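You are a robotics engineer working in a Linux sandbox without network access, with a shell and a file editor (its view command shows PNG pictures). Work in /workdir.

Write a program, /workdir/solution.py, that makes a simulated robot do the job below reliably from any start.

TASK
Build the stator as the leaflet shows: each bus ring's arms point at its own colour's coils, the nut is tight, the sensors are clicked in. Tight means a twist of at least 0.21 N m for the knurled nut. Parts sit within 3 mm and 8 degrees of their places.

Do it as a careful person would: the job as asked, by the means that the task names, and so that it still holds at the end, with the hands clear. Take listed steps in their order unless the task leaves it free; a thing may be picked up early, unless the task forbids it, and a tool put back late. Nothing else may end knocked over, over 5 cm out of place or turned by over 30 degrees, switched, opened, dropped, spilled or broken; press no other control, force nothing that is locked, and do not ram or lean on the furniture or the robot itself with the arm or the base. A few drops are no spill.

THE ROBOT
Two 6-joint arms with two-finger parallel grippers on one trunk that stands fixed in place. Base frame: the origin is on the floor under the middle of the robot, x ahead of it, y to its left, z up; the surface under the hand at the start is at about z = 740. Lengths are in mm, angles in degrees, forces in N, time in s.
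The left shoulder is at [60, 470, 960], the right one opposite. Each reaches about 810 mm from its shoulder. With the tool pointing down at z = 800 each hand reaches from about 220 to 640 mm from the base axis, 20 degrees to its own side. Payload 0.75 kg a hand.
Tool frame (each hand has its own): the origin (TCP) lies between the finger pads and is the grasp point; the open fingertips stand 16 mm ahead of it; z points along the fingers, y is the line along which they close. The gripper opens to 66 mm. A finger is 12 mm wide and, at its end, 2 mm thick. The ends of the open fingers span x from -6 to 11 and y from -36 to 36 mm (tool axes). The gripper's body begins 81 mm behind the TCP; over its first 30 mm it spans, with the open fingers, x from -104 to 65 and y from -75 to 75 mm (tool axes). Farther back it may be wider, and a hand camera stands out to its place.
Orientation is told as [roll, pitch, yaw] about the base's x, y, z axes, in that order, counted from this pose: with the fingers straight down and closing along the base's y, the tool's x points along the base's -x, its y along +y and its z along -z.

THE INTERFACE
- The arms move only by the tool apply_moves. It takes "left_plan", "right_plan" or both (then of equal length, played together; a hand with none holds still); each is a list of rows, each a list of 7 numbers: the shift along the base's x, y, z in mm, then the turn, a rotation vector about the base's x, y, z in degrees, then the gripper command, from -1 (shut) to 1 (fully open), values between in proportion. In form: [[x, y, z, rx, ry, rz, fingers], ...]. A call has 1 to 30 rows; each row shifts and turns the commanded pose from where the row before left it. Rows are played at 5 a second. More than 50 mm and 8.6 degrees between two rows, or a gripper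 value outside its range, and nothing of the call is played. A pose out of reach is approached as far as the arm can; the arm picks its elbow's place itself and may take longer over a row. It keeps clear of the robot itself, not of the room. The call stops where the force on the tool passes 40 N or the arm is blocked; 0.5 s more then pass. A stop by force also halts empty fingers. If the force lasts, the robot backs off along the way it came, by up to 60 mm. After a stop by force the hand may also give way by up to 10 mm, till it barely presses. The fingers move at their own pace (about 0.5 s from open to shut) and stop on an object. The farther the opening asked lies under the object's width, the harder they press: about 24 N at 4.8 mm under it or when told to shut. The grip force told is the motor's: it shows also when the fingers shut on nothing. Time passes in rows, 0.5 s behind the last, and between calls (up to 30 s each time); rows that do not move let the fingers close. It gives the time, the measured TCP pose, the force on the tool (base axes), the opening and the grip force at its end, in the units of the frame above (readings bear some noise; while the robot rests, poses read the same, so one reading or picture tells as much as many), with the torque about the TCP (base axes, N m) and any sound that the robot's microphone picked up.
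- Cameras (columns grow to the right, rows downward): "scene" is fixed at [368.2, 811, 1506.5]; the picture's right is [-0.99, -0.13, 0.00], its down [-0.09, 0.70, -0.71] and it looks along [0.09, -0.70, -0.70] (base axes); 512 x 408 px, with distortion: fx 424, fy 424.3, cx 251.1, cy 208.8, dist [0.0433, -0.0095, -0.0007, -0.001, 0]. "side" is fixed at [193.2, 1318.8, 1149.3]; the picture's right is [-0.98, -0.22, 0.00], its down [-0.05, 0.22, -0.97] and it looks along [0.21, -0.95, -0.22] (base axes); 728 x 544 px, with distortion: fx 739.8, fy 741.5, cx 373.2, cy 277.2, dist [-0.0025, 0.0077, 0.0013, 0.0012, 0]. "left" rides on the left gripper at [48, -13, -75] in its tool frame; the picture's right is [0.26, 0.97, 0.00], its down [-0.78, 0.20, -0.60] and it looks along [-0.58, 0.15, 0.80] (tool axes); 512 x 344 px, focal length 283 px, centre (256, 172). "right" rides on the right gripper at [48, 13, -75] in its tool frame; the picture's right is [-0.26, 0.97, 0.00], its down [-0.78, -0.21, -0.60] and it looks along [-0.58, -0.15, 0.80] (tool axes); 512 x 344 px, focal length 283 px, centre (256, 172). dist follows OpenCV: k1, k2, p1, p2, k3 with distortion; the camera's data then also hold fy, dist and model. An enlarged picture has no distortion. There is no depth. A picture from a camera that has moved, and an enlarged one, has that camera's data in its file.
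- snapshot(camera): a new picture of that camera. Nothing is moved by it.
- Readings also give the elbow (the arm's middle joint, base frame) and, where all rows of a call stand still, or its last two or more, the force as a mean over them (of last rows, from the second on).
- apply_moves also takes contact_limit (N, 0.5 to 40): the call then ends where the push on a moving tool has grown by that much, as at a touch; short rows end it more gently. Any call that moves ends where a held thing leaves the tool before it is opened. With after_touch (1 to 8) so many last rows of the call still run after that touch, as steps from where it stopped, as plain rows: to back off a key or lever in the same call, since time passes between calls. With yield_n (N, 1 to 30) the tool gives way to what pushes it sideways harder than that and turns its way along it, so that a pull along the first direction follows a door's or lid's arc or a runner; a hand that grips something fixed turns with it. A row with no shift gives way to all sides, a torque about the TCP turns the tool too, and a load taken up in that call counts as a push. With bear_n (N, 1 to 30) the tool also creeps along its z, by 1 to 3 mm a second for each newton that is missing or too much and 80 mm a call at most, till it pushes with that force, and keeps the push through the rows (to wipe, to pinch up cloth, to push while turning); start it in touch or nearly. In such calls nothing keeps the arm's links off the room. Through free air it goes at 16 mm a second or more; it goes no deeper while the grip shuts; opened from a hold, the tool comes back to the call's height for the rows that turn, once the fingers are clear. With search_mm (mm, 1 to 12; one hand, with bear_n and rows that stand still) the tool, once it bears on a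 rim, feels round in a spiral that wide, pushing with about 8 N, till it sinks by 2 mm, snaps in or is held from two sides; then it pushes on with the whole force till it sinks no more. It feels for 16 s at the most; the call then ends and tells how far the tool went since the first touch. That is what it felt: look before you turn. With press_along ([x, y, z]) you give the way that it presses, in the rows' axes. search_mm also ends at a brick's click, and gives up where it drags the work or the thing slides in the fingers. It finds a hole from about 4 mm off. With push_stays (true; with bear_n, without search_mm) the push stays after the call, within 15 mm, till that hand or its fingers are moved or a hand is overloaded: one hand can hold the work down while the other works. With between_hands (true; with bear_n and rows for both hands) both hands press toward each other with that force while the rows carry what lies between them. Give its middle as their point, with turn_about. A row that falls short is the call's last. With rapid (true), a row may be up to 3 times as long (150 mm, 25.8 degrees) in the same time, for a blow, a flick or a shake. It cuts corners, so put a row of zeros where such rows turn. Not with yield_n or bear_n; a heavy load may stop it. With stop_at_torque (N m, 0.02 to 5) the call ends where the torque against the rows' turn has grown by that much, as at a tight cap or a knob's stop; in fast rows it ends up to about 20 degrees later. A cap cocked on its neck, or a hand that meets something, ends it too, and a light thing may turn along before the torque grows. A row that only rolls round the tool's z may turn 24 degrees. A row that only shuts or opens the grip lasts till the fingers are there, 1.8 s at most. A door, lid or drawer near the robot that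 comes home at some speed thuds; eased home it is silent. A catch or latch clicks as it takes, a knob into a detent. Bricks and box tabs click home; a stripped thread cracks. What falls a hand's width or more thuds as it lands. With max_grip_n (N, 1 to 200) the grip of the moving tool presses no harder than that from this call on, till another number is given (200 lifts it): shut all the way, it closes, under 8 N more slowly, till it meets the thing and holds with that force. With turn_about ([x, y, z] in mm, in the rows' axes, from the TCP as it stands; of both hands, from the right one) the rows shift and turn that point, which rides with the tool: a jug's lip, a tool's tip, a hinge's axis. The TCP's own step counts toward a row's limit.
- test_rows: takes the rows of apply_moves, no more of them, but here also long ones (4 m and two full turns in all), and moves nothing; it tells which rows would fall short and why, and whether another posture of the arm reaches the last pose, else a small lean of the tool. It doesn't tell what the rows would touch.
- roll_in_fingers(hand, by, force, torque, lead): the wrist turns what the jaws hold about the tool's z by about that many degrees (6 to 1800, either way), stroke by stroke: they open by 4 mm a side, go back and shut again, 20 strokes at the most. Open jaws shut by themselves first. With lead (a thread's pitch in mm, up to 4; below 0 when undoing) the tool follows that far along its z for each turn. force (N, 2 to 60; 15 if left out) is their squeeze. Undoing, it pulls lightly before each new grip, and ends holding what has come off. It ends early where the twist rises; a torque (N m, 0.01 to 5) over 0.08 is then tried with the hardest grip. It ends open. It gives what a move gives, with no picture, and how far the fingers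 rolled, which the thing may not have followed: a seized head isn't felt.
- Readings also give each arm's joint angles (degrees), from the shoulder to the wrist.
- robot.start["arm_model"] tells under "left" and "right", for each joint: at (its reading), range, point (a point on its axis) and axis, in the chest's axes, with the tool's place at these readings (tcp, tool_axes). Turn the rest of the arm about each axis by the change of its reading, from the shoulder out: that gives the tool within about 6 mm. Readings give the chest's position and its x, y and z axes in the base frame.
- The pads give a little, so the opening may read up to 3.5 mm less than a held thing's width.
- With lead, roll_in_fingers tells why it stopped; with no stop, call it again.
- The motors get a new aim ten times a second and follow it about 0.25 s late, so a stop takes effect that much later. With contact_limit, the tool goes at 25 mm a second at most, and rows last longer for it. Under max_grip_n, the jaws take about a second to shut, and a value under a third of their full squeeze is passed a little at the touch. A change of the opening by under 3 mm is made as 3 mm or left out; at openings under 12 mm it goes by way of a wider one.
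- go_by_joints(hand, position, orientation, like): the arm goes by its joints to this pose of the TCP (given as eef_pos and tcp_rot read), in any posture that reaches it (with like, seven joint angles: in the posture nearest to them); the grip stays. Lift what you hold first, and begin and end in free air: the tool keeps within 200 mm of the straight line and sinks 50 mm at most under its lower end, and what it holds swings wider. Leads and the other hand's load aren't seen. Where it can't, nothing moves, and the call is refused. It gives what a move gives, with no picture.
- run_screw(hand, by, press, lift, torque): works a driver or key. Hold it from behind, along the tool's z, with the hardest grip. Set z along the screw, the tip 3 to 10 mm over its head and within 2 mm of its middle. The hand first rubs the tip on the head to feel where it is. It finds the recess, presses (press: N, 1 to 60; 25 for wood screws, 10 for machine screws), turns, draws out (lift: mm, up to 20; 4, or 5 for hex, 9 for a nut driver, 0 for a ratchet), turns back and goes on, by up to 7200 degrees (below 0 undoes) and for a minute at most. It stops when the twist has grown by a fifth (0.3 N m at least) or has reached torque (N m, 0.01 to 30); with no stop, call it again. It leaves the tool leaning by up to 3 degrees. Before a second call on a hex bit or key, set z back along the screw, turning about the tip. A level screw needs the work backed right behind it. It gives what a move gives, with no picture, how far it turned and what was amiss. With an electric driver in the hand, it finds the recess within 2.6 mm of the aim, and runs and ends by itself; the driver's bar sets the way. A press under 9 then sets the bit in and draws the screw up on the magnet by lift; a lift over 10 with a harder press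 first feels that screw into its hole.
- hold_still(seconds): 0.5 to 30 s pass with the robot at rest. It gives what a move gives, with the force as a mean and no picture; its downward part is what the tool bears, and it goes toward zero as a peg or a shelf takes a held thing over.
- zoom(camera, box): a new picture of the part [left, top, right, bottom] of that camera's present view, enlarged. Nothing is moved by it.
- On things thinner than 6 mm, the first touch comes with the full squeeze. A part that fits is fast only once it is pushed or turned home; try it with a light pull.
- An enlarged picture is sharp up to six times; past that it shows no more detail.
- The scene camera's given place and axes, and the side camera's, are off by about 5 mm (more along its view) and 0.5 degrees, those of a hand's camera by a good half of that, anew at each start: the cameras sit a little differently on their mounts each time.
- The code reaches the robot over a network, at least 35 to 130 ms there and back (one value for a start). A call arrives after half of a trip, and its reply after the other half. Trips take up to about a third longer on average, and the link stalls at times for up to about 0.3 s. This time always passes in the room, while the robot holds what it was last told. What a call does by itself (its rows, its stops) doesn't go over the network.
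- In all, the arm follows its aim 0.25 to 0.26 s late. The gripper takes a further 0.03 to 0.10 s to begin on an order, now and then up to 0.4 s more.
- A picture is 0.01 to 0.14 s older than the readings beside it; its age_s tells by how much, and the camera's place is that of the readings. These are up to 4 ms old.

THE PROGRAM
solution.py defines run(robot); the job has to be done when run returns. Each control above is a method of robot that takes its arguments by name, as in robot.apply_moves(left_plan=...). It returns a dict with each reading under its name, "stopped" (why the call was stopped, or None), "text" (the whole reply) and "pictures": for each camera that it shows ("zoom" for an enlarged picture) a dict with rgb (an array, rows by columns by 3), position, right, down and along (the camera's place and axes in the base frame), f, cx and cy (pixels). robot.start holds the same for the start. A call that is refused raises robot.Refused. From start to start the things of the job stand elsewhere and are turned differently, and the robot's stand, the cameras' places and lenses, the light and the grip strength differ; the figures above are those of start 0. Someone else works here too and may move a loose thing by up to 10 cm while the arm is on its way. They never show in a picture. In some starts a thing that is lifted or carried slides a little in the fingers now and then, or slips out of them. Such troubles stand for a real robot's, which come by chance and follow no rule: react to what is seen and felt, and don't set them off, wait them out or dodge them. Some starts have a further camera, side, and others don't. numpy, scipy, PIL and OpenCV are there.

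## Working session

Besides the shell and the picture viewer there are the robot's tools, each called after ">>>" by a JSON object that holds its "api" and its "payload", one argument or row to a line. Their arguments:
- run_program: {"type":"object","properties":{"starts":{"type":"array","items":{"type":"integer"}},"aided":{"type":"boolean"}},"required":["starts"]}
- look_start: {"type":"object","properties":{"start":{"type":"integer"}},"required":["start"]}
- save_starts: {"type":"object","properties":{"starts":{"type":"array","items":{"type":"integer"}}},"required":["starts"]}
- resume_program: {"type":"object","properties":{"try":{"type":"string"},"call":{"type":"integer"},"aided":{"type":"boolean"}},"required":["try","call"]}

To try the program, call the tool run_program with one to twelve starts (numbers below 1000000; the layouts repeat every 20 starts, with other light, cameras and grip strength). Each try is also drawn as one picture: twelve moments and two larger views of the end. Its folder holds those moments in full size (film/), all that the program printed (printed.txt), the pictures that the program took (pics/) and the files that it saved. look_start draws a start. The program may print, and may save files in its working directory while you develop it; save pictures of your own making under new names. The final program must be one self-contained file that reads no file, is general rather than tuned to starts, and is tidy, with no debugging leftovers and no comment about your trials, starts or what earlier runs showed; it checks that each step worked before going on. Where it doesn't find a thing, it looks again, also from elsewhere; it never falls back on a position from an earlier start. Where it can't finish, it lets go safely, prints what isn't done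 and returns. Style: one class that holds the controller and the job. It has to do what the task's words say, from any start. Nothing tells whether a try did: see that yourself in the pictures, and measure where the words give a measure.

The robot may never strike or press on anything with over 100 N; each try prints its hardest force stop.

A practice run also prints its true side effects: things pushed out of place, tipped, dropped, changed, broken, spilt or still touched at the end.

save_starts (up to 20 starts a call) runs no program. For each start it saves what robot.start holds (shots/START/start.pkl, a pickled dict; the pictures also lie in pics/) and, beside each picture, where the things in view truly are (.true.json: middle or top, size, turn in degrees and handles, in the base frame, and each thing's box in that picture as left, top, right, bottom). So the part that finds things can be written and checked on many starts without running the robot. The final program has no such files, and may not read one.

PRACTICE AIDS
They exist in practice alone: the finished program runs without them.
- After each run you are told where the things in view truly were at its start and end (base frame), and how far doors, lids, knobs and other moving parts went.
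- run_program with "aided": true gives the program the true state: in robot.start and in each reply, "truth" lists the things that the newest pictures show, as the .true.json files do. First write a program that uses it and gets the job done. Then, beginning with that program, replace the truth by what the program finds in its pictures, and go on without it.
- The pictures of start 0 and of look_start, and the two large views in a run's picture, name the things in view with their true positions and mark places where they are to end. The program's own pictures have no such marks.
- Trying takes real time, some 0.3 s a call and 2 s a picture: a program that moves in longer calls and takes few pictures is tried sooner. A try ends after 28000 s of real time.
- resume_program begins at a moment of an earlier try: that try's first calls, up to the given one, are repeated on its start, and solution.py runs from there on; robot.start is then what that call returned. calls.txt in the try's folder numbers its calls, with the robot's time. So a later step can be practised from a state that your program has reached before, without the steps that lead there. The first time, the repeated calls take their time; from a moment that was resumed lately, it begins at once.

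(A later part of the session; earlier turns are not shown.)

```bash
cd /workdir; ls -R runs | head -50; cat runs/002_start0/printed.txt | head -50; cat runs/002_start0/calls.txt
```

```text
runs:
002_start0

runs/002_start0:
calls.txt
film
film.png
pics
printed.txt
solution.py

runs/002_start0/film:
00_0s.png
01_0s.png
02_0s.png
03_0s.png
04_0s.png
05_0s.png
06_3s.png
07_3s.png
08_3s.png
09_3s.png
10_3s.png
11_3s.png

runs/002_start0/pics:
000_left.json
000_left.png
000_right.json
000_right.png
000_scene.json
000_scene.png
000_side.json
000_side.png
002_zoom.json
002_zoom.png
003_zoom.json
003_zoom.png
004_zoom.json
004_zoom.png
005_zoom.json
005_zoom.png
006_zoom.json
006_zoom.png
007_zoom.json
007_zoom.png
009_left.json
009_left.png
clock: 0.8
left_eef_pos: [283.7, 50.7, 1048.2]
left_tcp_rot: [0.9, 0.6, -0.2]
left_ft_force: [-1.8, 3.7, -2.8]
left_mean force: [-1.41, 3.06, -1.91]
left_torque: [-0.22, -0.03, 0.01]
left_opening: 65.9
left_finger_force: 0.0
left_joint angles: [61.9, 25.3, 0.0, 56.6, 0.1, 99.2, 61.6]
left_elbow: [145.8, 308.9, 1205.8]
right_eef_pos: [418.4, -300.0, 1010.2]
right_tcp_rot: [-0.4, 0.8, 0.2]
right_ft_force: [1.5, 1.1, 0.2]
right_mean force: [0.85, 0.73, 0.22]
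right_torque: [-0.09, -0.03, -0.03]
right_opening: 65.9
right_finger_force: 0.0
right_joint angles: [25.4, 8.3, 0.0, 89.0, 0.1, 83.6, 25.1]
right_elbow: [151.9, -426.0, 1248.1]
left joints allow a turn about the tool's z of: [230.0, -110.0]
chest position: [-0.1, -0.0, 959.8]
chest axes: [[1.0, 0.0, 0.0], [0.0, 1.0, 0.0], [0.0, 0.0, 1.0]]
dict_keys(['stopped', 'text', 'clock', 'left_eef_pos', 'left_tcp_rot', 'left_ft_force', 'left_mean force', 'left_torque', 'left_opening', 'left_finger_force', 'left_joint angles', 'left_elbow', 'right_eef_pos', 'right_tcp_rot', 'right_ft_force', 'right_mean force', 'right_torque', 'right_opening', 'right_finger_force', 'right_joint angles', 'right_elbow', "left joints allow a turn about the tool's z of", 'chest position', 'chest axes', 'pictures'])
[]
(543, 728, 3) {'position': array([ 193.2, 1318.8, 1149.3]), 'right': array([-0.9764, -0.216 ,  0.    ]), 'down': array([-0.0485,  0.2191, -0.9745]), 'along': array([ 0.2104, -0.9515, -0.2244]), 'f': 1913.5, 'cx': 864.6, 'cy': 277.4, 'age_s': 0.072}
(543, 728, 3) {'position': array([ 193.2, 1318.8, 1149.3]), 'right': array([-0.9764, -0.216 ,  0.    ]), 'down': array([-0.0485,  0.2191, -0.9745]), 'along': array([ 0.2104, -0.9515, -0.2244]), 'f': 5021.2, 'cx': 2119.5, 'cy': 660.1, 'age_s': 0.075}
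(543, 728, 3) {'position': array([ 193.2, 1318.8, 1149.3]), 'right': array([-0.9764, -0.216 ,  0.    ]), 'down': array([-0.0485,  0.2191, -0.9745]), 'along': array([ 0.2104, -0.9515, -0.2244]), 'f': 5021.2, 'cx': 1711.1, 'cy': 591.9, 'age_s': 0.058}
(543, 728, 3) {'position': array([ 193.2, 1318.8, 1149.3]), 'right': array([-0.9764, -0.216 ,  0.    ]), 'down': array([-0.0485,  0.2191, -0.9745]), 'along': array([ 0.2104, -0.9515, -0.2244]), 'f': 5021.2, 'cx': 1438.9, 'cy': 659.6, 'age_s': 0.052}
(543, 728, 3) {'position': array([ 193.2, 1318.8, 1149.3]), 'right': array([-0.9764, -0.216 ,  0.    ]), 'down': array([-0.0485,  0.2191, -0.9745]), 'along': array([ 0.2104, -0.9515, -0.2244]), 'f': 3846.5, 'cx': 484.7, 'cy': 75.2, 'age_s': 0.045}
(543, 728, 3) {'position': array([ 193.2, 1318.8, 1149.3]), 'right': array([-0.9764, -0.216 ,  0.    ]), 'down': array([-0.0485,  0.2191, -0.9745]), 'along': array([ 0.2104, -0.9515, -0.2244]), 'f': 6727.4, 'cx': 711.5, 'cy': 42.1, 'age_s': 0.105}
clock: 2.8
left_eef_pos: [324.5, 48.0, 1055.2]
left_tcp_rot: [1.9, -23.7, -1.2]
left_ft_force: [6.7, -15.0, 4.7]
left_torque: [0.13, 0.18, 0.07]
left_opening: 65.9
left_finger_force: 0.0
left_joint angles: [66.6, 21.6, 0.0, 64.4, -22.3, 85.9, 65.8]
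left_elbow: [126.2, 318.0, 1217.0]
right_eef_pos: [418.4, -300.1, 1010.2]
right_tcp_rot: [-0.3, 0.8, 0.2]
right_ft_force: [2.1, 0.1, 1.0]
right_torque: [-0.05, -0.03, -0.03]
right_opening: 65.9
right_finger_force: 0.0
right_joint angles: [25.3, 8.3, 0.0, 89.0, 0.1, 83.6, 25.1]
right_elbow: [151.9, -426.0, 1248.1]
left joints allow a turn about the tool's z of: [240.0, -100.0]
chest position: [-0.1, -0.0, 959.8]
chest axes: [[1.0, 0.0, 0.0], [0.0, 1.0, 0.0], [0.0, 0.0, 1.0]]
1 0.8 s apply_moves
2 0.8 s zoom
3 0.9 s zoom
4 0.9 s zoom
5 1.0 s zoom
6 1.1 s zoom
7 1.1 s zoom
8 2.8 s apply_moves
9 2.8 s snapshot
```

View /workdir/runs/002_start0/film.png

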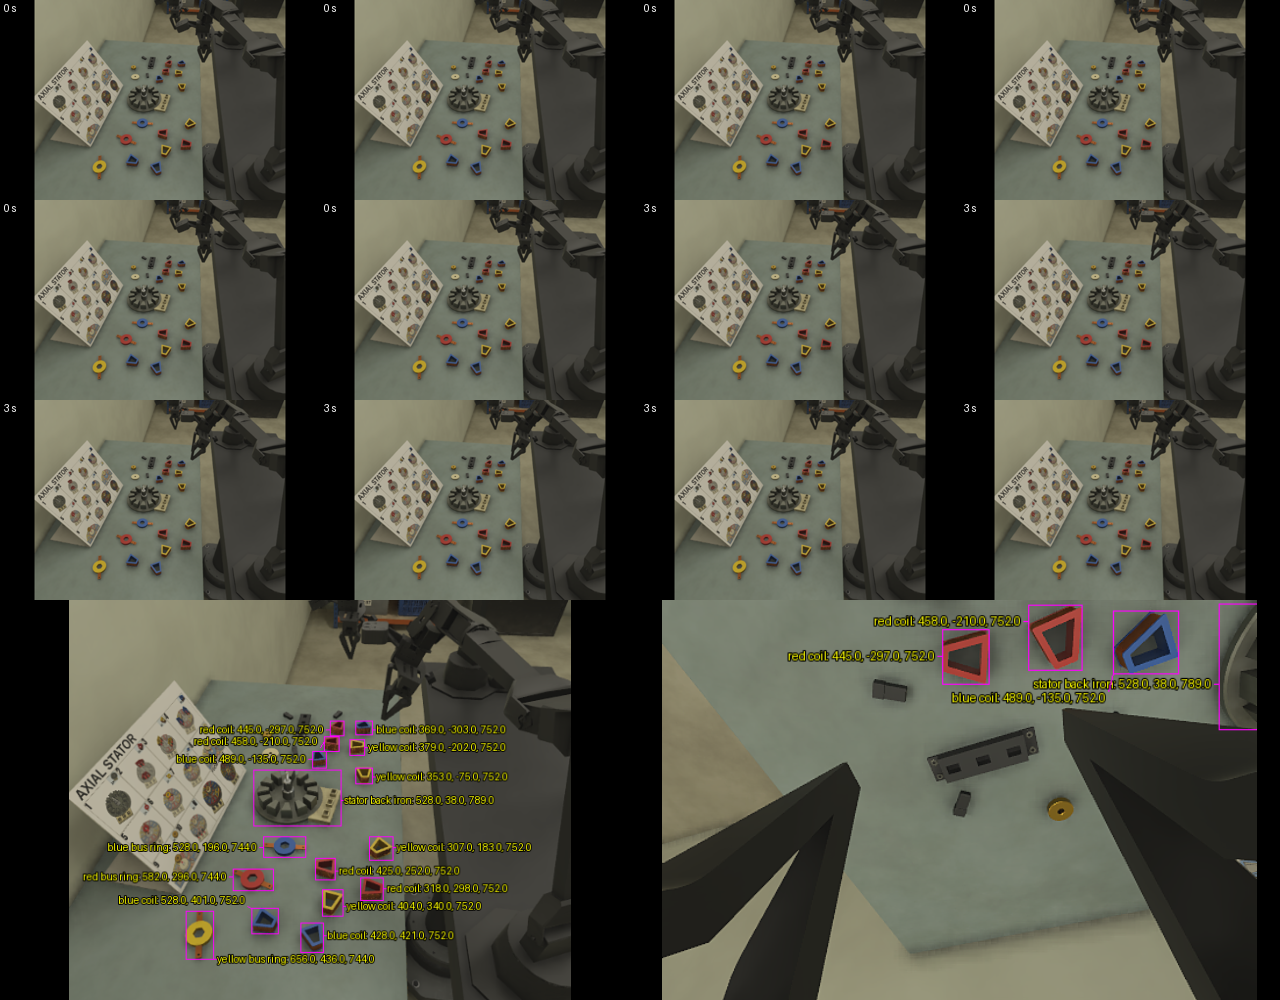

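View /workdir/runs/002_start0/pics/002_zoom.png

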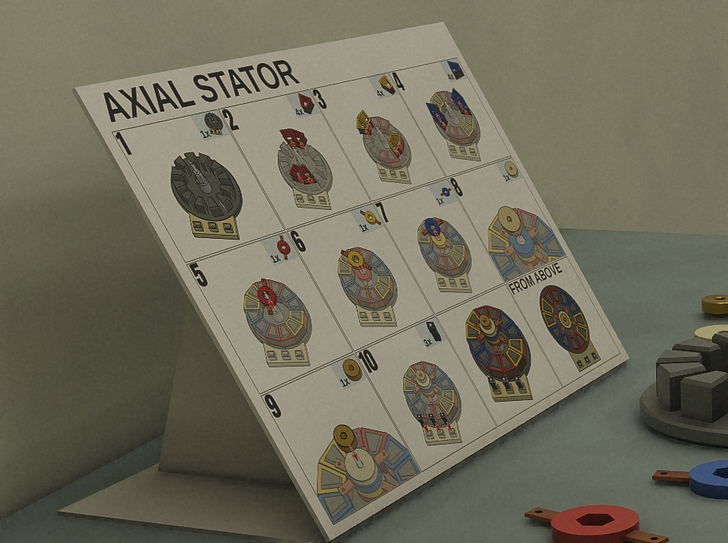

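View /workdir/runs/002_start0/pics/006_zoom.png

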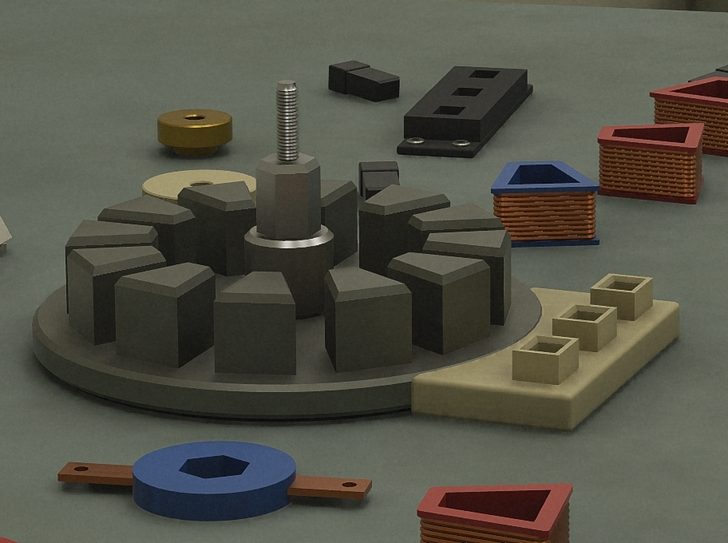

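View /workdir/runs/002_start0/pics/009_left.png

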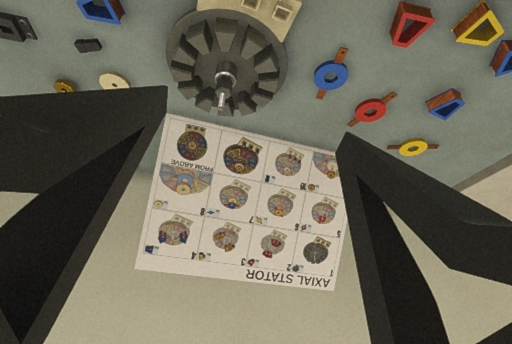

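```bash
cd /workdir; cat > solution.py <<'E'
import numpy as np
def run(robot):
    r=robot.apply_moves(left_plan=[[8,0,3,0,-5,0,1]]*5)
    for row in range(3):
        for col in range(3):
            x=135+col*65; y=112+row*50+col*8
            r=robot.zoom(camera='left',box=[x,y,x+86,y+58])
    r=robot.zoom(camera='left',box=[150,0,320,120])
    for box in ([220,125,320,200],[170,55,260,115],[310,160,380,205]):
        r=robot.zoom(camera='right',box=box)
E
```

```text
(no output)
```

>>> {"api": "run_program", "payload": {
  "starts": [0]
}}

```text
start 0: the program ran to its end; ended at 2 s after 14 calls; force stops 0; side effects: none; picture: runs/003_start0/film.png
truly, at the start (base frame, mm): stator back iron middle [528.0, 38.0, 789.0], turned -98.0 degrees; red coil middle [425.0, 252.0, 752.0], turned 91.0 degrees; red coil middle [458.0, -210.0, 752.0], turned 95.0 degrees; yellow coil middle [307.0, 183.0, 752.0], turned 138.0 degrees; yellow coil middle [379.0, -202.0, 752.0], turned -89.0 degrees; blue coil middle [528.0, 401.0, 752.0], turned -104.0 degrees; blue coil middle [369.0, -303.0, 752.0], turned 118.0 degrees; red coil middle [318.0, 298.0, 752.0], turned -95.0 degrees; red coil middle [445.0, -297.0, 752.0], turned -19.0 degrees; yellow coil middle [404.0, 340.0, 752.0], turned 170.0 degrees; yellow coil middle [353.0, -75.0, 752.0], turned -173.0 degrees; blue coil middle [428.0, 421.0, 752.0], turned -152.0 degrees; blue coil middle [489.0, -135.0, 752.0], turned 18.0 degrees; red bus ring middle [582.0, 296.0, 744.0], turned -109.0 degrees; yellow bus ring middle [656.0, 436.0, 744.0], turned -163.0 degrees; blue bus ring middle [528.0, 196.0, 744.0], turned 92.0 degrees
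truly, at the end (base frame, mm): stator back iron middle [528.0, 38.0, 789.0], turned -98.0 degrees; red coil middle [425.0, 252.0, 752.0], turned 91.0 degrees; red coil middle [458.0, -210.0, 752.0], turned 95.0 degrees; yellow coil middle [307.0, 183.0, 752.0], turned 138.0 degrees; yellow coil middle [379.0, -202.0, 752.0], turned -89.0 degrees; blue coil middle [528.0, 401.0, 752.0], turned -104.0 degrees; blue coil middle [369.0, -303.0, 752.0], turned 118.0 degrees; red coil middle [318.0, 298.0, 752.0], turned -95.0 degrees; red coil middle [445.0, -297.0, 752.0], turned -19.0 degrees; yellow coil middle [404.0, 340.0, 752.0], turned 170.0 degrees; yellow coil middle [353.0, -75.0, 752.0], turned -173.0 degrees; blue coil middle [428.0, 421.0, 752.0], turned -152.0 degrees; blue coil middle [489.0, -135.0, 752.0], turned 18.0 degrees; red bus ring middle [582.0, 296.0, 744.0], turned -109.0 degrees; yellow bus ring middle [656.0, 436.0, 744.0], turned -163.0 degrees; blue bus ring middle [528.0, 196.0, 744.0], turned 92.0 degrees
```

```bash
cd /workdir; cat > tmp/leaf.py <<'E'
import json,glob,cv2,numpy as np
d='runs/003_start0/pics/'
fs=sorted(glob.glob(d+'*zoom.png'))
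print(fs)
# stitch into a virtual cam
base=json.load(open(fs[0][:-3]+'json'))
S=6
big=np.zeros((344*S,512*S,3),np.uint8)
for f in fs[:9]:
    j=json.load(open(f[:-3]+'json')); im=cv2.imread(f)
    k=282.7*S/j['f']
    M=np.array([[k,0,256*S-k*j['cx']],[0,k,172*S-k*j['cy']]])
    w=cv2.warpAffine(im,M,(512*S,344*S),flags=cv2.INTER_CUBIC)
    m=cv2.warpAffine(np.ones(im.shape[:2],np.uint8),M,(512*S,344*S),flags=cv2.INTER_NEAREST)
    m=cv2.erode(m,np.ones((5,5),np.uint8))
    big[m>0]=w[m>0]
big=big[105*S:300*S,130*S:360*S][::-1,::-1]
cv2.imwrite('tmp/leaf.png',cv2.resize(big,None,fx=1.4,fy=1.4,interpolation=cv2.INTER_CUBIC))
ims=[cv2.imread(f) for f in fs[9:]]
cv2.imwrite('tmp/parts.png',np.vstack([np.hstack(ims[:2]),np.hstack(ims[2:])]))
E
python3 tmp/leaf.py
```

```text
['runs/003_start0/pics/002_zoom.png', 'runs/003_start0/pics/003_zoom.png', 'runs/003_start0/pics/004_zoom.png', 'runs/003_start0/pics/005_zoom.png', 'runs/003_start0/pics/006_zoom.png', 'runs/003_start0/pics/007_zoom.png', 'runs/003_start0/pics/008_zoom.png', 'runs/003_start0/pics/009_zoom.png', 'runs/003_start0/pics/010_zoom.png', 'runs/003_start0/pics/011_zoom.png', 'runs/003_start0/pics/012_zoom.png', 'runs/003_start0/pics/013_zoom.png', 'runs/003_start0/pics/014_zoom.png']
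```

View /workdir/tmp/leaf.png

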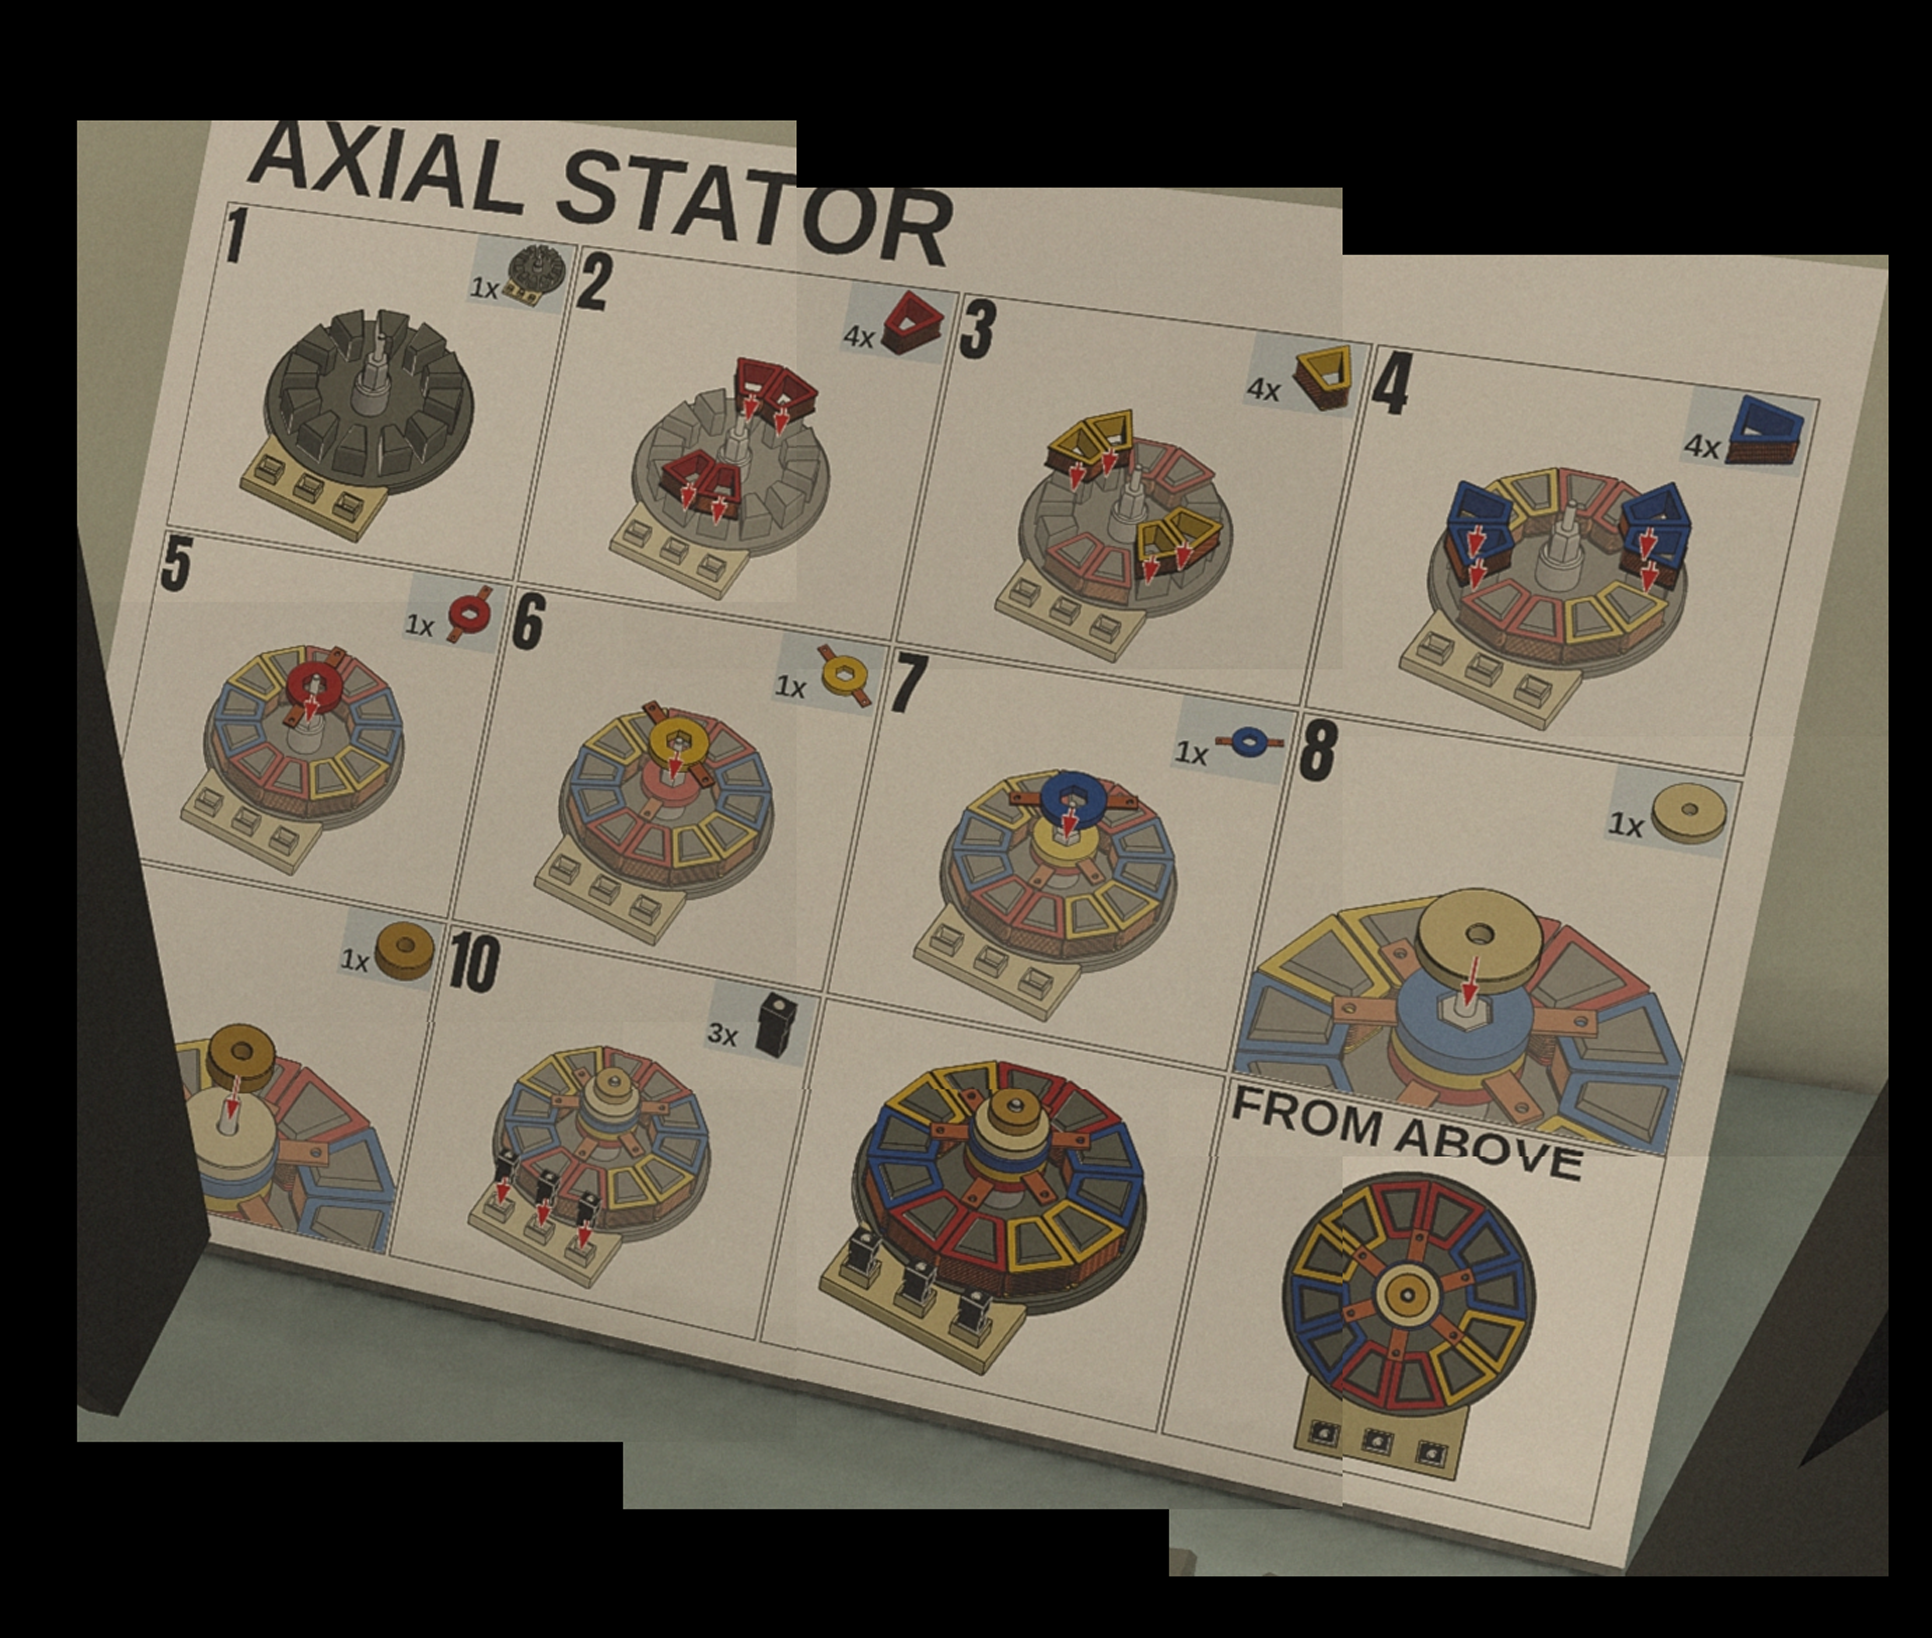

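View /workdir/tmp/parts.png

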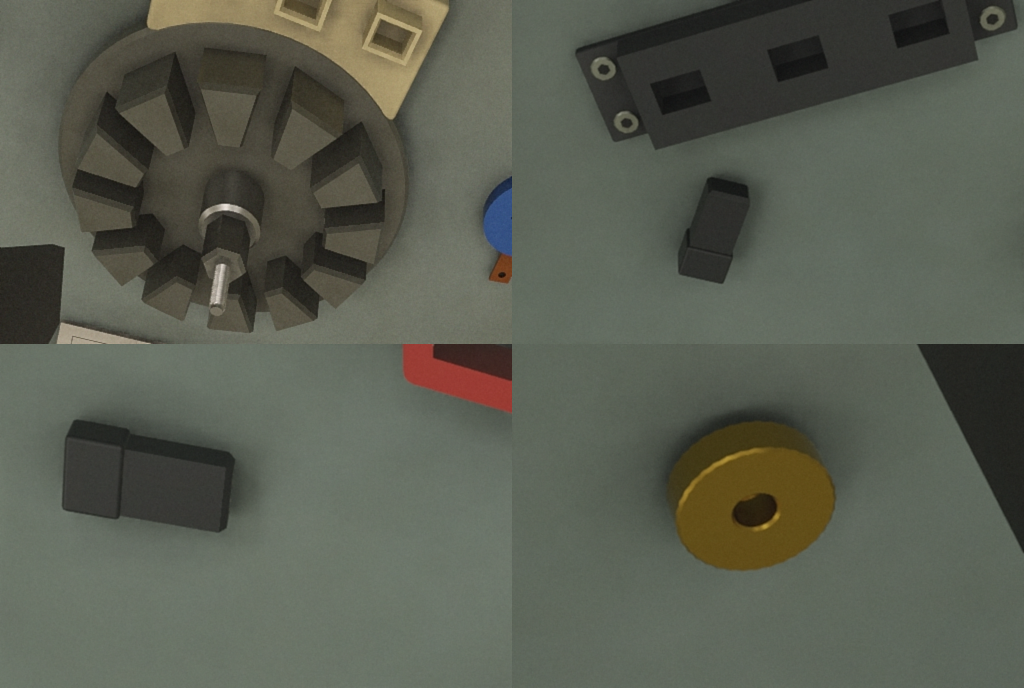

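```bash
cd /workdir; cat > tmp/lay.py <<'E'
import json,glob,numpy as np,pickle
names=set()
for s in range(20):
    T={}
    for f in glob.glob(f'shots/{s}/pics/*.true.json'):
        for t in json.load(open(f))['things']:
            T[(t['name'],tuple(t['centre']))]=t; names.add(t['name'])
    st=[t for t in T.values() if 'stator' in t['name']][0]
    a=np.radians(st['yaw']); c=np.array(st['centre'][:2])+18*np.array([-np.sin(a),np.cos(a)])
    L=np.array([60,470]);R=np.array([60,-470])
    d=lambda p,S:int(np.linalg.norm(np.array(p[:2])-S))
    co=[t for t in T.values() if 'coil' in t['name']]
    ri=[t for t in T.values() if 'ring' in t['name']]
    print(s,'st',c.round(),st['yaw'],st['foot_top_z'],d(c,L),d(c,R),'n',len(T),'L',[t['name'][0]+str(d(t['centre'],L)) for t in co if t['centre'][1]>c[1]],'R',[t['name'][0]+str(d(t['centre'],R)) for t in co if t['centre'][1]<=c[1]],'rings',[d(t['centre'],L) for t in ri], set(t['tilt'] for t in T.values()))
print(names)
E
python3 tmp/lay.py
```

```text
0 st [546.  35.] -98.0 [740.0, 837.0] 651 701 n 16 L ['r425', 'y378', 'b473', 'r310', 'y367', 'b371'] R ['r475', 'y416', 'b351', 'r422', 'y491', 'b544'] rings [550, 596, 542] {0}
1 st [448. 140.] -90.0 [740.0, 837.0] 509 722 n 16 L ['r424', 'y325', 'b375', 'r237', 'y370', 'b340'] R ['r512', 'y438', 'b332', 'r414', 'y545', 'b618'] rings [568, 608, 533] {0}
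2 st [457. 160.] 93.0 [740.0, 837.0] 503 744 n 16 L ['r384', 'y343', 'b346', 'r286', 'y358', 'b282'] R ['r657', 'y471', 'b369', 'r549', 'y531', 'b604'] rings [489, 461, 496] {0}
3 st [473. 135.] -92.0 [740.0, 837.0] 531 732 n 16 L ['r435', 'y290', 'b411', 'r317', 'y393', 'b424'] R ['r678', 'y527', 'b366', 'r460', 'y553', 'b582'] rings [519, 594, 562] {0}
4 st [453. 205.] -89.0 [740.0, 837.0] 473 781 n 16 L ['r368', 'y242', 'b334', 'r277', 'y355', 'b372'] R ['r685', 'y514', 'b418', 'r446', 'y560', 'b626'] rings [481, 529, 475] {0}
5 st [523. 116.] 94.0 [740.0, 837.0] 583 746 n 16 L ['r449', 'y355', 'b407', 'r319', 'y380', 'b410'] R ['r540', 'y407', 'b367', 'r453', 'y601', 'b541'] rings [540, 675, 571] {0}
6 st [481.  37.] -88.0 [740.0, 837.0] 604 658 n 16 L ['r485', 'y412', 'b400', 'r339', 'y486', 'b282'] R ['r510', 'y452', 'b372', 'r472', 'y430', 'b550'] rings [565, 616, 612] {0}
7 st [484.  79.] -89.0 [740.0, 837.0] 576 693 n 16 L ['r453', 'y380', 'b450', 'r290', 'y405', 'b363'] R ['r590', 'y446', 'b368', 'r484', 'y536', 'b570'] rings [560, 496, 550] {0}
8 st [509.  46.] -89.0 [740.0, 837.0] 617 684 n 16 L ['r482', 'y448', 'b400', 'r391', 'y398', 'b289'] R ['r522', 'y406', 'b276', 'r380', 'y543', 'b591'] rings [568, 539, 601] {0}
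9 st [529. 166.] -91.0 [740.0, 837.0] 559 789 n 16 L ['r429', 'y315', 'b489', 'r286', 'y410', 'b340'] R ['r532', 'y473', 'b417', 'r507', 'y572', 'b664'] rings [671, 527, 532] {0}
10 st [534. 146.] -85.0 [740.0, 837.0] 574 776 n 16 L ['r438', 'y368', 'b324', 'r261', 'y327', 'b388'] R ['r550', 'y457', 'b405', 'r487', 'y602', 'b547'] rings [526, 575, 538] {0}
11 st [533.  49.] -87.0 [740.0, 837.0] 633 702 n 16 L ['r500', 'y407', 'b389', 'r303', 'y441', 'b371'] R ['r514', 'y475', 'b309', 'r423', 'y445', 'b549'] rings [521, 604, 593] {0}
12 st [498.  40.] -90.0 [740.0, 837.0] 613 672 n 16 L ['r497', 'y393', 'b404', 'r342', 'y478', 'b394'] R ['r500', 'y416', 'b329', 'r445', 'y549', 'b557'] rings [576, 516, 595] {0}
13 st [483. 241.] -88.0 [740.0, 837.0] 481 826 n 16 L ['r416', 'y346', 'b407', 'r314', 'y421', 'b283'] R ['r649', 'y593', 'b536', 'r589', 'y615', 'b695'] rings [518, 569, 531] {0}
14 st [575.  50.] -95.0 [740.0, 837.0] 664 732 n 16 L ['r495', 'y444', 'b427', 'r299', 'y405', 'b350'] R ['r617', 'y444', 'b401', 'r517', 'y556', 'b544'] rings [603, 569, 570] {0}
15 st [454. 144.] -93.0 [740.0, 837.0] 511 729 n 16 L ['r425', 'y326', 'b385', 'r269', 'y399', 'b336'] R ['r657', 'y505', 'b386', 'r422', 'y548', 'b640'] rings [490, 472, 555] {0}
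16 st [502. 228.] -80.0 [740.0, 837.0] 503 826 n 16 L ['r396', 'y294', 'b424', 'r309', 'y391', 'b275'] R ['r714', 'y541', 'b445', 'r548', 'y617', 'b661'] rings [516, 620, 492] {0}
17 st [480. 234.] -93.0 [740.0, 837.0] 481 819 n 16 L ['r388', 'y258', 'b450', 'r264', 'y414', 'b386'] R ['r615', 'y526', 'b478', 'r546', 'y624', 'b702'] rings [523, 570, 540] {0}
18 st [532. 238.] -91.0 [740.0, 837.0] 526 850 n 16 L ['r391', 'y259', 'b457', 'r276', 'y355', 'b367'] R ['r659', 'y551', 'b461', 'r555', 'y651', 'b693'] rings [633, 483, 510] {0}
19 st [498.  90.] -90.0 [740.0, 837.0] 579 710 n 16 L ['r452', 'y366', 'b391', 'r394', 'y407', 'b310'] R ['r634', 'y382', 'b335', 'r472', 'y527', 'b541'] rings [601, 494, 519] {0}
{'red coil', 'red bus ring', 'yellow bus ring', 'blue coil', 'stator back iron', 'blue bus ring', 'yellow coil'}
```

>>> {"api": "look_start", "payload": {
  "start": 15
}}

```text
clock: 0.0
left_eef_pos: [327.4, 132.8, 1019.7]
left_tcp_rot: [0.8, 0.5, -0.2]
left_ft_force: [-0.7, 0.1, -0.4]
left_torque: [0.02, 0.02, -0.03]
left_opening: 66.1
left_finger_force: 0.1
left_joint angles: [51.6, 14.7, 0.0, 78.3, 0.0, 88.0, 51.4]
left_elbow: [142.9, 364.9, 1234.9]
right_eef_pos: [367.5, -196.8, 1002.7]
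right_tcp_rot: [-0.6, 0.7, 0.2]
right_ft_force: [0.0, -0.2, -0.8]
right_torque: [0.0, -0.04, -0.01]
right_opening: 66.1
right_finger_force: 0.0
right_joint angles: [41.6, 11.3, 0.0, 86.4, 0.0, 83.2, 41.3]
right_elbow: [148.2, -392.2, 1243.1]
chest position: [0.0, -0.1, 960.0]
chest axes: [[1.0, 0.0, 0.0], [0.0, 1.0, 0.0], [0.0, 0.0, 1.0]]
pictures: runs/004_start15/pics/000_scene.png, runs/004_start15/pics/000_right.png, runs/004_start15/pics/000_left.png, runs/004_start15/pics/000_side.png
```

```bash
cd /workdir; mkdir -p dev; cat > dev/base0.py <<'E'
import numpy as np, pickle, time
from scipy.spatial.transform import Rotation as Rot
R0=np.diag([-1.,1.,-1.])
def rpy(r): return Rot.from_euler('xyz',r,degrees=True).as_matrix()@R0
def rv(R): return Rot.from_matrix(R).as_rotvec(degrees=True)
def rm(v): return Rot.from_rotvec(v,degrees=True).as_matrix()
class Dev:
    def __init__(s,robot):
        s.robot=robot; s.last=robot.start; s.log=[]; s.grip={'left':1,'right':1}
        s.cmd={h:[np.array(s.last[h+'_eef_pos'],float),rpy(s.last[h+'_tcp_rot'])] for h in('left','right')}
    def pose(s,h): return np.array(s.last[h+'_eef_pos'],float),rpy(s.last[h+'_tcp_rot'])
    def rec(s,tag,r):
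        s.last=r if 'left_eef_pos' in r else s.last
        d={k:v for k,v in r.items() if k not in('pictures',)}
        d['tag']=tag; d['cmd']={h:[c[0].copy(),c[1].copy()] for h,c in s.cmd.items()}
        s.log.append(d)
    def rows(s,h,rows,tag='',**kw):
        for x in rows:
            s.cmd[h][0]=s.cmd[h][0]+np.array(x[:3]); s.cmd[h][1]=rm(x[3:6])@s.cmd[h][1]
        r=s.robot.apply_moves(**{h+'_plan':[[float(v) for v in x] for x in rows]},**kw)
        s.rec(tag,r); s.show(h,tag); return r
    def show(s,h,tag):
        r=s.last;p,R=s.pose(h)
        print(tag,r['clock'],p,r[h+'_tcp_rot'],'e',(p-s.cmd[h][0]).round(1),rv(R@s.cmd[h][1].T).round(1),'q',r[h+'_joint angles'],'F',r[h+'_ft_force'],r[h+'_opening'],r['stopped'] or '')
    def by(s,h,d,w=(0,0,0),n=None,tag='',g=None,step=25,**kw):
        if g is not None: s.grip[h]=g
        d=np.array(d,float);w=np.array(w,float)
        n=n or int(max(1,np.ceil(np.linalg.norm(d)/step),np.ceil(np.linalg.norm(w)/8)))
        return s.rows(h,[list(d/n)+list(w/n)+[s.grip[h]]]*n,tag,**kw)
    def to(s,h,p,R,**kw):
        return s.by(h,np.array(p)-s.cmd[h][0],rv(R@s.cmd[h][1].T),**kw)
    def save(s): pickle.dump(s.log,open('log.pkl','wb'))
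E
cat dev/base0.py > solution.py; cat >> solution.py <<'E'
def run(robot):
    t0=time.time()
    D=Dev(robot); h='left'
    print(robot.start['truth'][0] if isinstance(robot.start['truth'],list) else robot.start['truth'].keys())
    D.to(h,[430,160,900],rpy([0,0,0]),tag='go')
    for ax in range(3):
        for sg,n in((1,6),(-1,12),(1,6)):
            for i in range(n):
                d=np.zeros(3);d[ax]=sg*1.5
                D.by(h,d,tag=f'ax{ax}{sg}')
    r=robot.hold_still(seconds=3); D.rec('hold',r); D.show(h,'hold')
    print('wall',time.time()-t0)
    D.to(h,[448,140,870],rpy([0,0,0]),tag='go')
    D.by(h,[0,0,-62],tag='down',step=10)
    robot.snapshot(camera='left')
    D.by(h,[0,0,0],g=-1,n=4,tag='shut')
    robot.snapshot(camera='left')
    for i in range(6):
        D.by(h,[0,0,6],tag='up')
    robot.zoom(camera='side',box=[240,200,480,380])
    D.by(h,[0,0,-36],tag='dn',step=10)
    for i in range(8):
        D.by(h,[-10,0,0],tag='drag')
    D.by(h,[0,0,0],g=1,n=4,tag='open')
    D.by(h,[0,0,100],tag='up')
    D.save()
E
```

```text
(no output)
```

>>> {"api": "run_program", "payload": {
  "starts": [1],
  "aided": true
}}

```text
start 1: the program ran to its end; ended at 84 s after 97 calls; force stops 0; side effects: none; picture: runs/005_start1/film.png
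truly, at the start (base frame, mm): stator back iron middle [430.0, 140.0, 789.0], turned -90.0 degrees; red coil middle [451.0, 304.0, 752.0], turned 176.0 degrees; red coil middle [413.0, -99.0, 752.0], turned 67.0 degrees; yellow coil middle [354.0, 330.0, 752.0], turned 83.0 degrees; yellow coil middle [290.0, -97.0, 752.0], turned -22.0 degrees; blue coil middle [435.0, 495.0, 752.0], turned 55.0 degrees; blue coil middle [324.0, -268.0, 752.0], turned 160.0 degrees; red coil middle [288.0, 402.0, 752.0], turned -139.0 degrees; red coil middle [348.0, -172.0, 752.0], turned -104.0 degrees; yellow coil middle [424.0, 402.0, 752.0], turned -88.0 degrees; yellow coil middle [277.0, 31.0, 752.0], turned 10.0 degrees; blue coil middle [384.0, 575.0, 752.0], turned 112.0 degrees; blue coil middle [483.0, -19.0, 752.0], turned 64.0 degrees; red bus ring middle [626.0, 419.0, 744.0], turned 120.0 degrees; yellow bus ring middle [662.0, 560.0, 744.0], turned 168.0 degrees; blue bus ring middle [566.0, 302.0, 744.0], turned -176.0 degrees
truly, at the end (base frame, mm): stator back iron middle [427.0, 144.0, 789.0], turned -89.0 degrees; red coil middle [451.0, 304.0, 752.0], turned 176.0 degrees; red coil middle [413.0, -99.0, 752.0], turned 67.0 degrees; yellow coil middle [354.0, 330.0, 752.0], turned 83.0 degrees; yellow coil middle [290.0, -97.0, 752.0], turned -22.0 degrees; blue coil middle [435.0, 495.0, 752.0], turned 55.0 degrees; blue coil middle [324.0, -268.0, 752.0], turned 160.0 degrees; red coil middle [288.0, 402.0, 752.0], turned -139.0 degrees; red coil middle [348.0, -172.0, 752.0], turned -104.0 degrees; yellow coil middle [424.0, 402.0, 752.0], turned -88.0 degrees; yellow coil middle [277.0, 31.0, 752.0], turned 10.0 degrees; blue coil middle [384.0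, 575.0, 752.0], turned 112.0 degrees; blue coil middle [483.0, -19.0, 752.0], turned 64.0 degrees; red bus ring middle [626.0, 419.0, 744.0], turned 120.0 degrees; yellow bus ring middle [662.0, 560.0, 744.0], turned 168.0 degrees; blue bus ring middle [566.0, 302.0, 744.0], turned -176.0 degrees
-0.2] e [-1.7 -3.3 -7.7] [-0.9 -0.4 -0.2] q [40.6, 40.6, 0.0, 76.6, 0.5, 62.0, 40.1] F [6.2, -6.4, -11.4] 22.8 
up 69.7 [445.5 137.8 812.7] [-0.6, -0.2, -0.2] e [ -2.5  -2.2 -13.3] [-0.6 -0.2 -0.2] q [40.6, 40.6, 0.0, 76.6, 0.4, 62.4, 40.2] F [9.1, -8.0, -18.4] 22.8 
up 70.5 [444.1 139.5 813.6] [-0.1, 0.5, 0.0] e [ -3.9  -0.5 -18.4] [-0.1  0.5  0. ] q [40.6, 40.5, 0.0, 76.4, 0.4, 63.4, 40.3] F [10.1, -9.3, -19.8] 23.0 
up 71.2 [442.6 140.1 815.4] [0.2, 1.0, 0.0] e [ -5.4   0.1 -22.6] [ 0.2  1.  -0. ] q [40.6, 40.5, 0.0, 76.1, 0.6, 64.3, 40.3] F [8.4, -8.6, -22.9] 22.8 
up 72.0 [432.  140.4 818.7] [1.6, 3.0, -0.6] e [-16.    0.4 -25.3] [ 1.6  3.  -0.6] q [41.2, 40.3, 0.0, 76.0, 0.8, 67.2, 40.2] F [1.4, -4.6, -14.4] 1.7 
dn 73.5 [432.6 139.9 817.6] [0.6, 1.8, -0.1] e [-15.4  -0.1   9.6] [ 0.6  1.8 -0.1] q [41.2, 39.5, 0.0, 77.5, 0.8, 64.8, 40.7] F [-17.4, 10.7, 25.6] 1.7 
drag 74.3 [431.6 139.9 816.6] [-0.4, 0.6, -0.1] e [-6.4 -0.1  8.6] [-0.4  0.6 -0.1] q [41.3, 38.4, 0.0, 79.7, 0.8, 62.0, 40.8] F [-6.4, 3.5, 17.5] 1.2 
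drag 75.1 [430.7 139.6 815.9] [-1.0, -0.7, -0.3] e [ 2.7 -0.4  7.9] [-1.  -0.7 -0.3] q [41.6, 37.6, 0.0, 81.5, 0.4, 59.7, 41.1] F [6.4, -5.7, 10.7] 0.5 
drag 76.6 [416.7 140.5 808.8] [-0.5, -0.3, -0.4] e [-1.3  0.5  0.8] [-0.5 -0.3 -0.4] q [42.6, 36.8, 0.0, 84.5, 0.3, 58.2, 42.0] F [-0.5, 0.8, -1.0] 0.0 stopped in row 1 (left hand): the held thing left the tool; the commanded pose is now the measured one
drag 77.4 [406.7 140.8 802. ] [0.1, 0.4, -0.4] e [-1.3  0.8 -6. ] [ 0.1  0.4 -0.4] q [43.4, 36.8, 0.0, 86.0, 0.3, 57.6, 42.8] F [8.2, -8.2, -4.1] 0.0 
drag 78.2 [396.9 140.6 801.3] [0.2, 0.5, -0.4] e [-1.1  0.6 -6.7] [ 0.2  0.5 -0.4] q [44.3, 35.8, 0.0, 88.1, 0.3, 56.6, 43.6] F [8.5, -7.6, -3.8] 0.0 
drag 79.0 [386.1 141.4 802.5] [0.2, 0.4, -0.4] e [-1.9  1.4 -5.5] [ 0.2  0.4 -0.4] q [45.1, 34.4, 0.0, 90.6, 0.3, 55.5, 44.5] F [8.4, -7.8, -4.7] 0.0 
drag 79.8 [376.9 140.8 802.9] [0.1, 0.4, -0.4] e [-1.1  0.8 -5.1] [ 0.1  0.4 -0.4] q [46.0, 33.3, 0.0, 92.4, 0.2, 54.7, 45.4] F [8.8, -8.1, -3.4] 0.0 
drag 80.6 [366.7 141.5 803.3] [0.2, 0.4, -0.4] e [-1.3  1.5 -4.7] [ 0.2  0.4 -0.4] q [46.9, 32.2, 0.0, 94.4, 0.2, 53.8, 46.3] F [7.5, -8.1, -4.3] 0.0 
open 82.3 [366.4 141.1 803.5] [0.1, 0.2, -0.3] e [-1.6  1.1 -4.5] [ 0.1  0.2 -0.3] q [47.0, 32.1, 0.0, 94.7, 0.2, 53.5, 46.6] F [7.1, -6.8, -4.7] 66.0 
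up 83.7 [366.2 141.5 898.5] [0.4, 0.5, -0.3] e [-1.8  1.5 -9.5] [ 0.4  0.5 -0.3] q [46.9, 23.4, 0.0, 88.9, 0.2, 68.4, 46.5] F [0.7, -0.9, -5.3] 66.0
```

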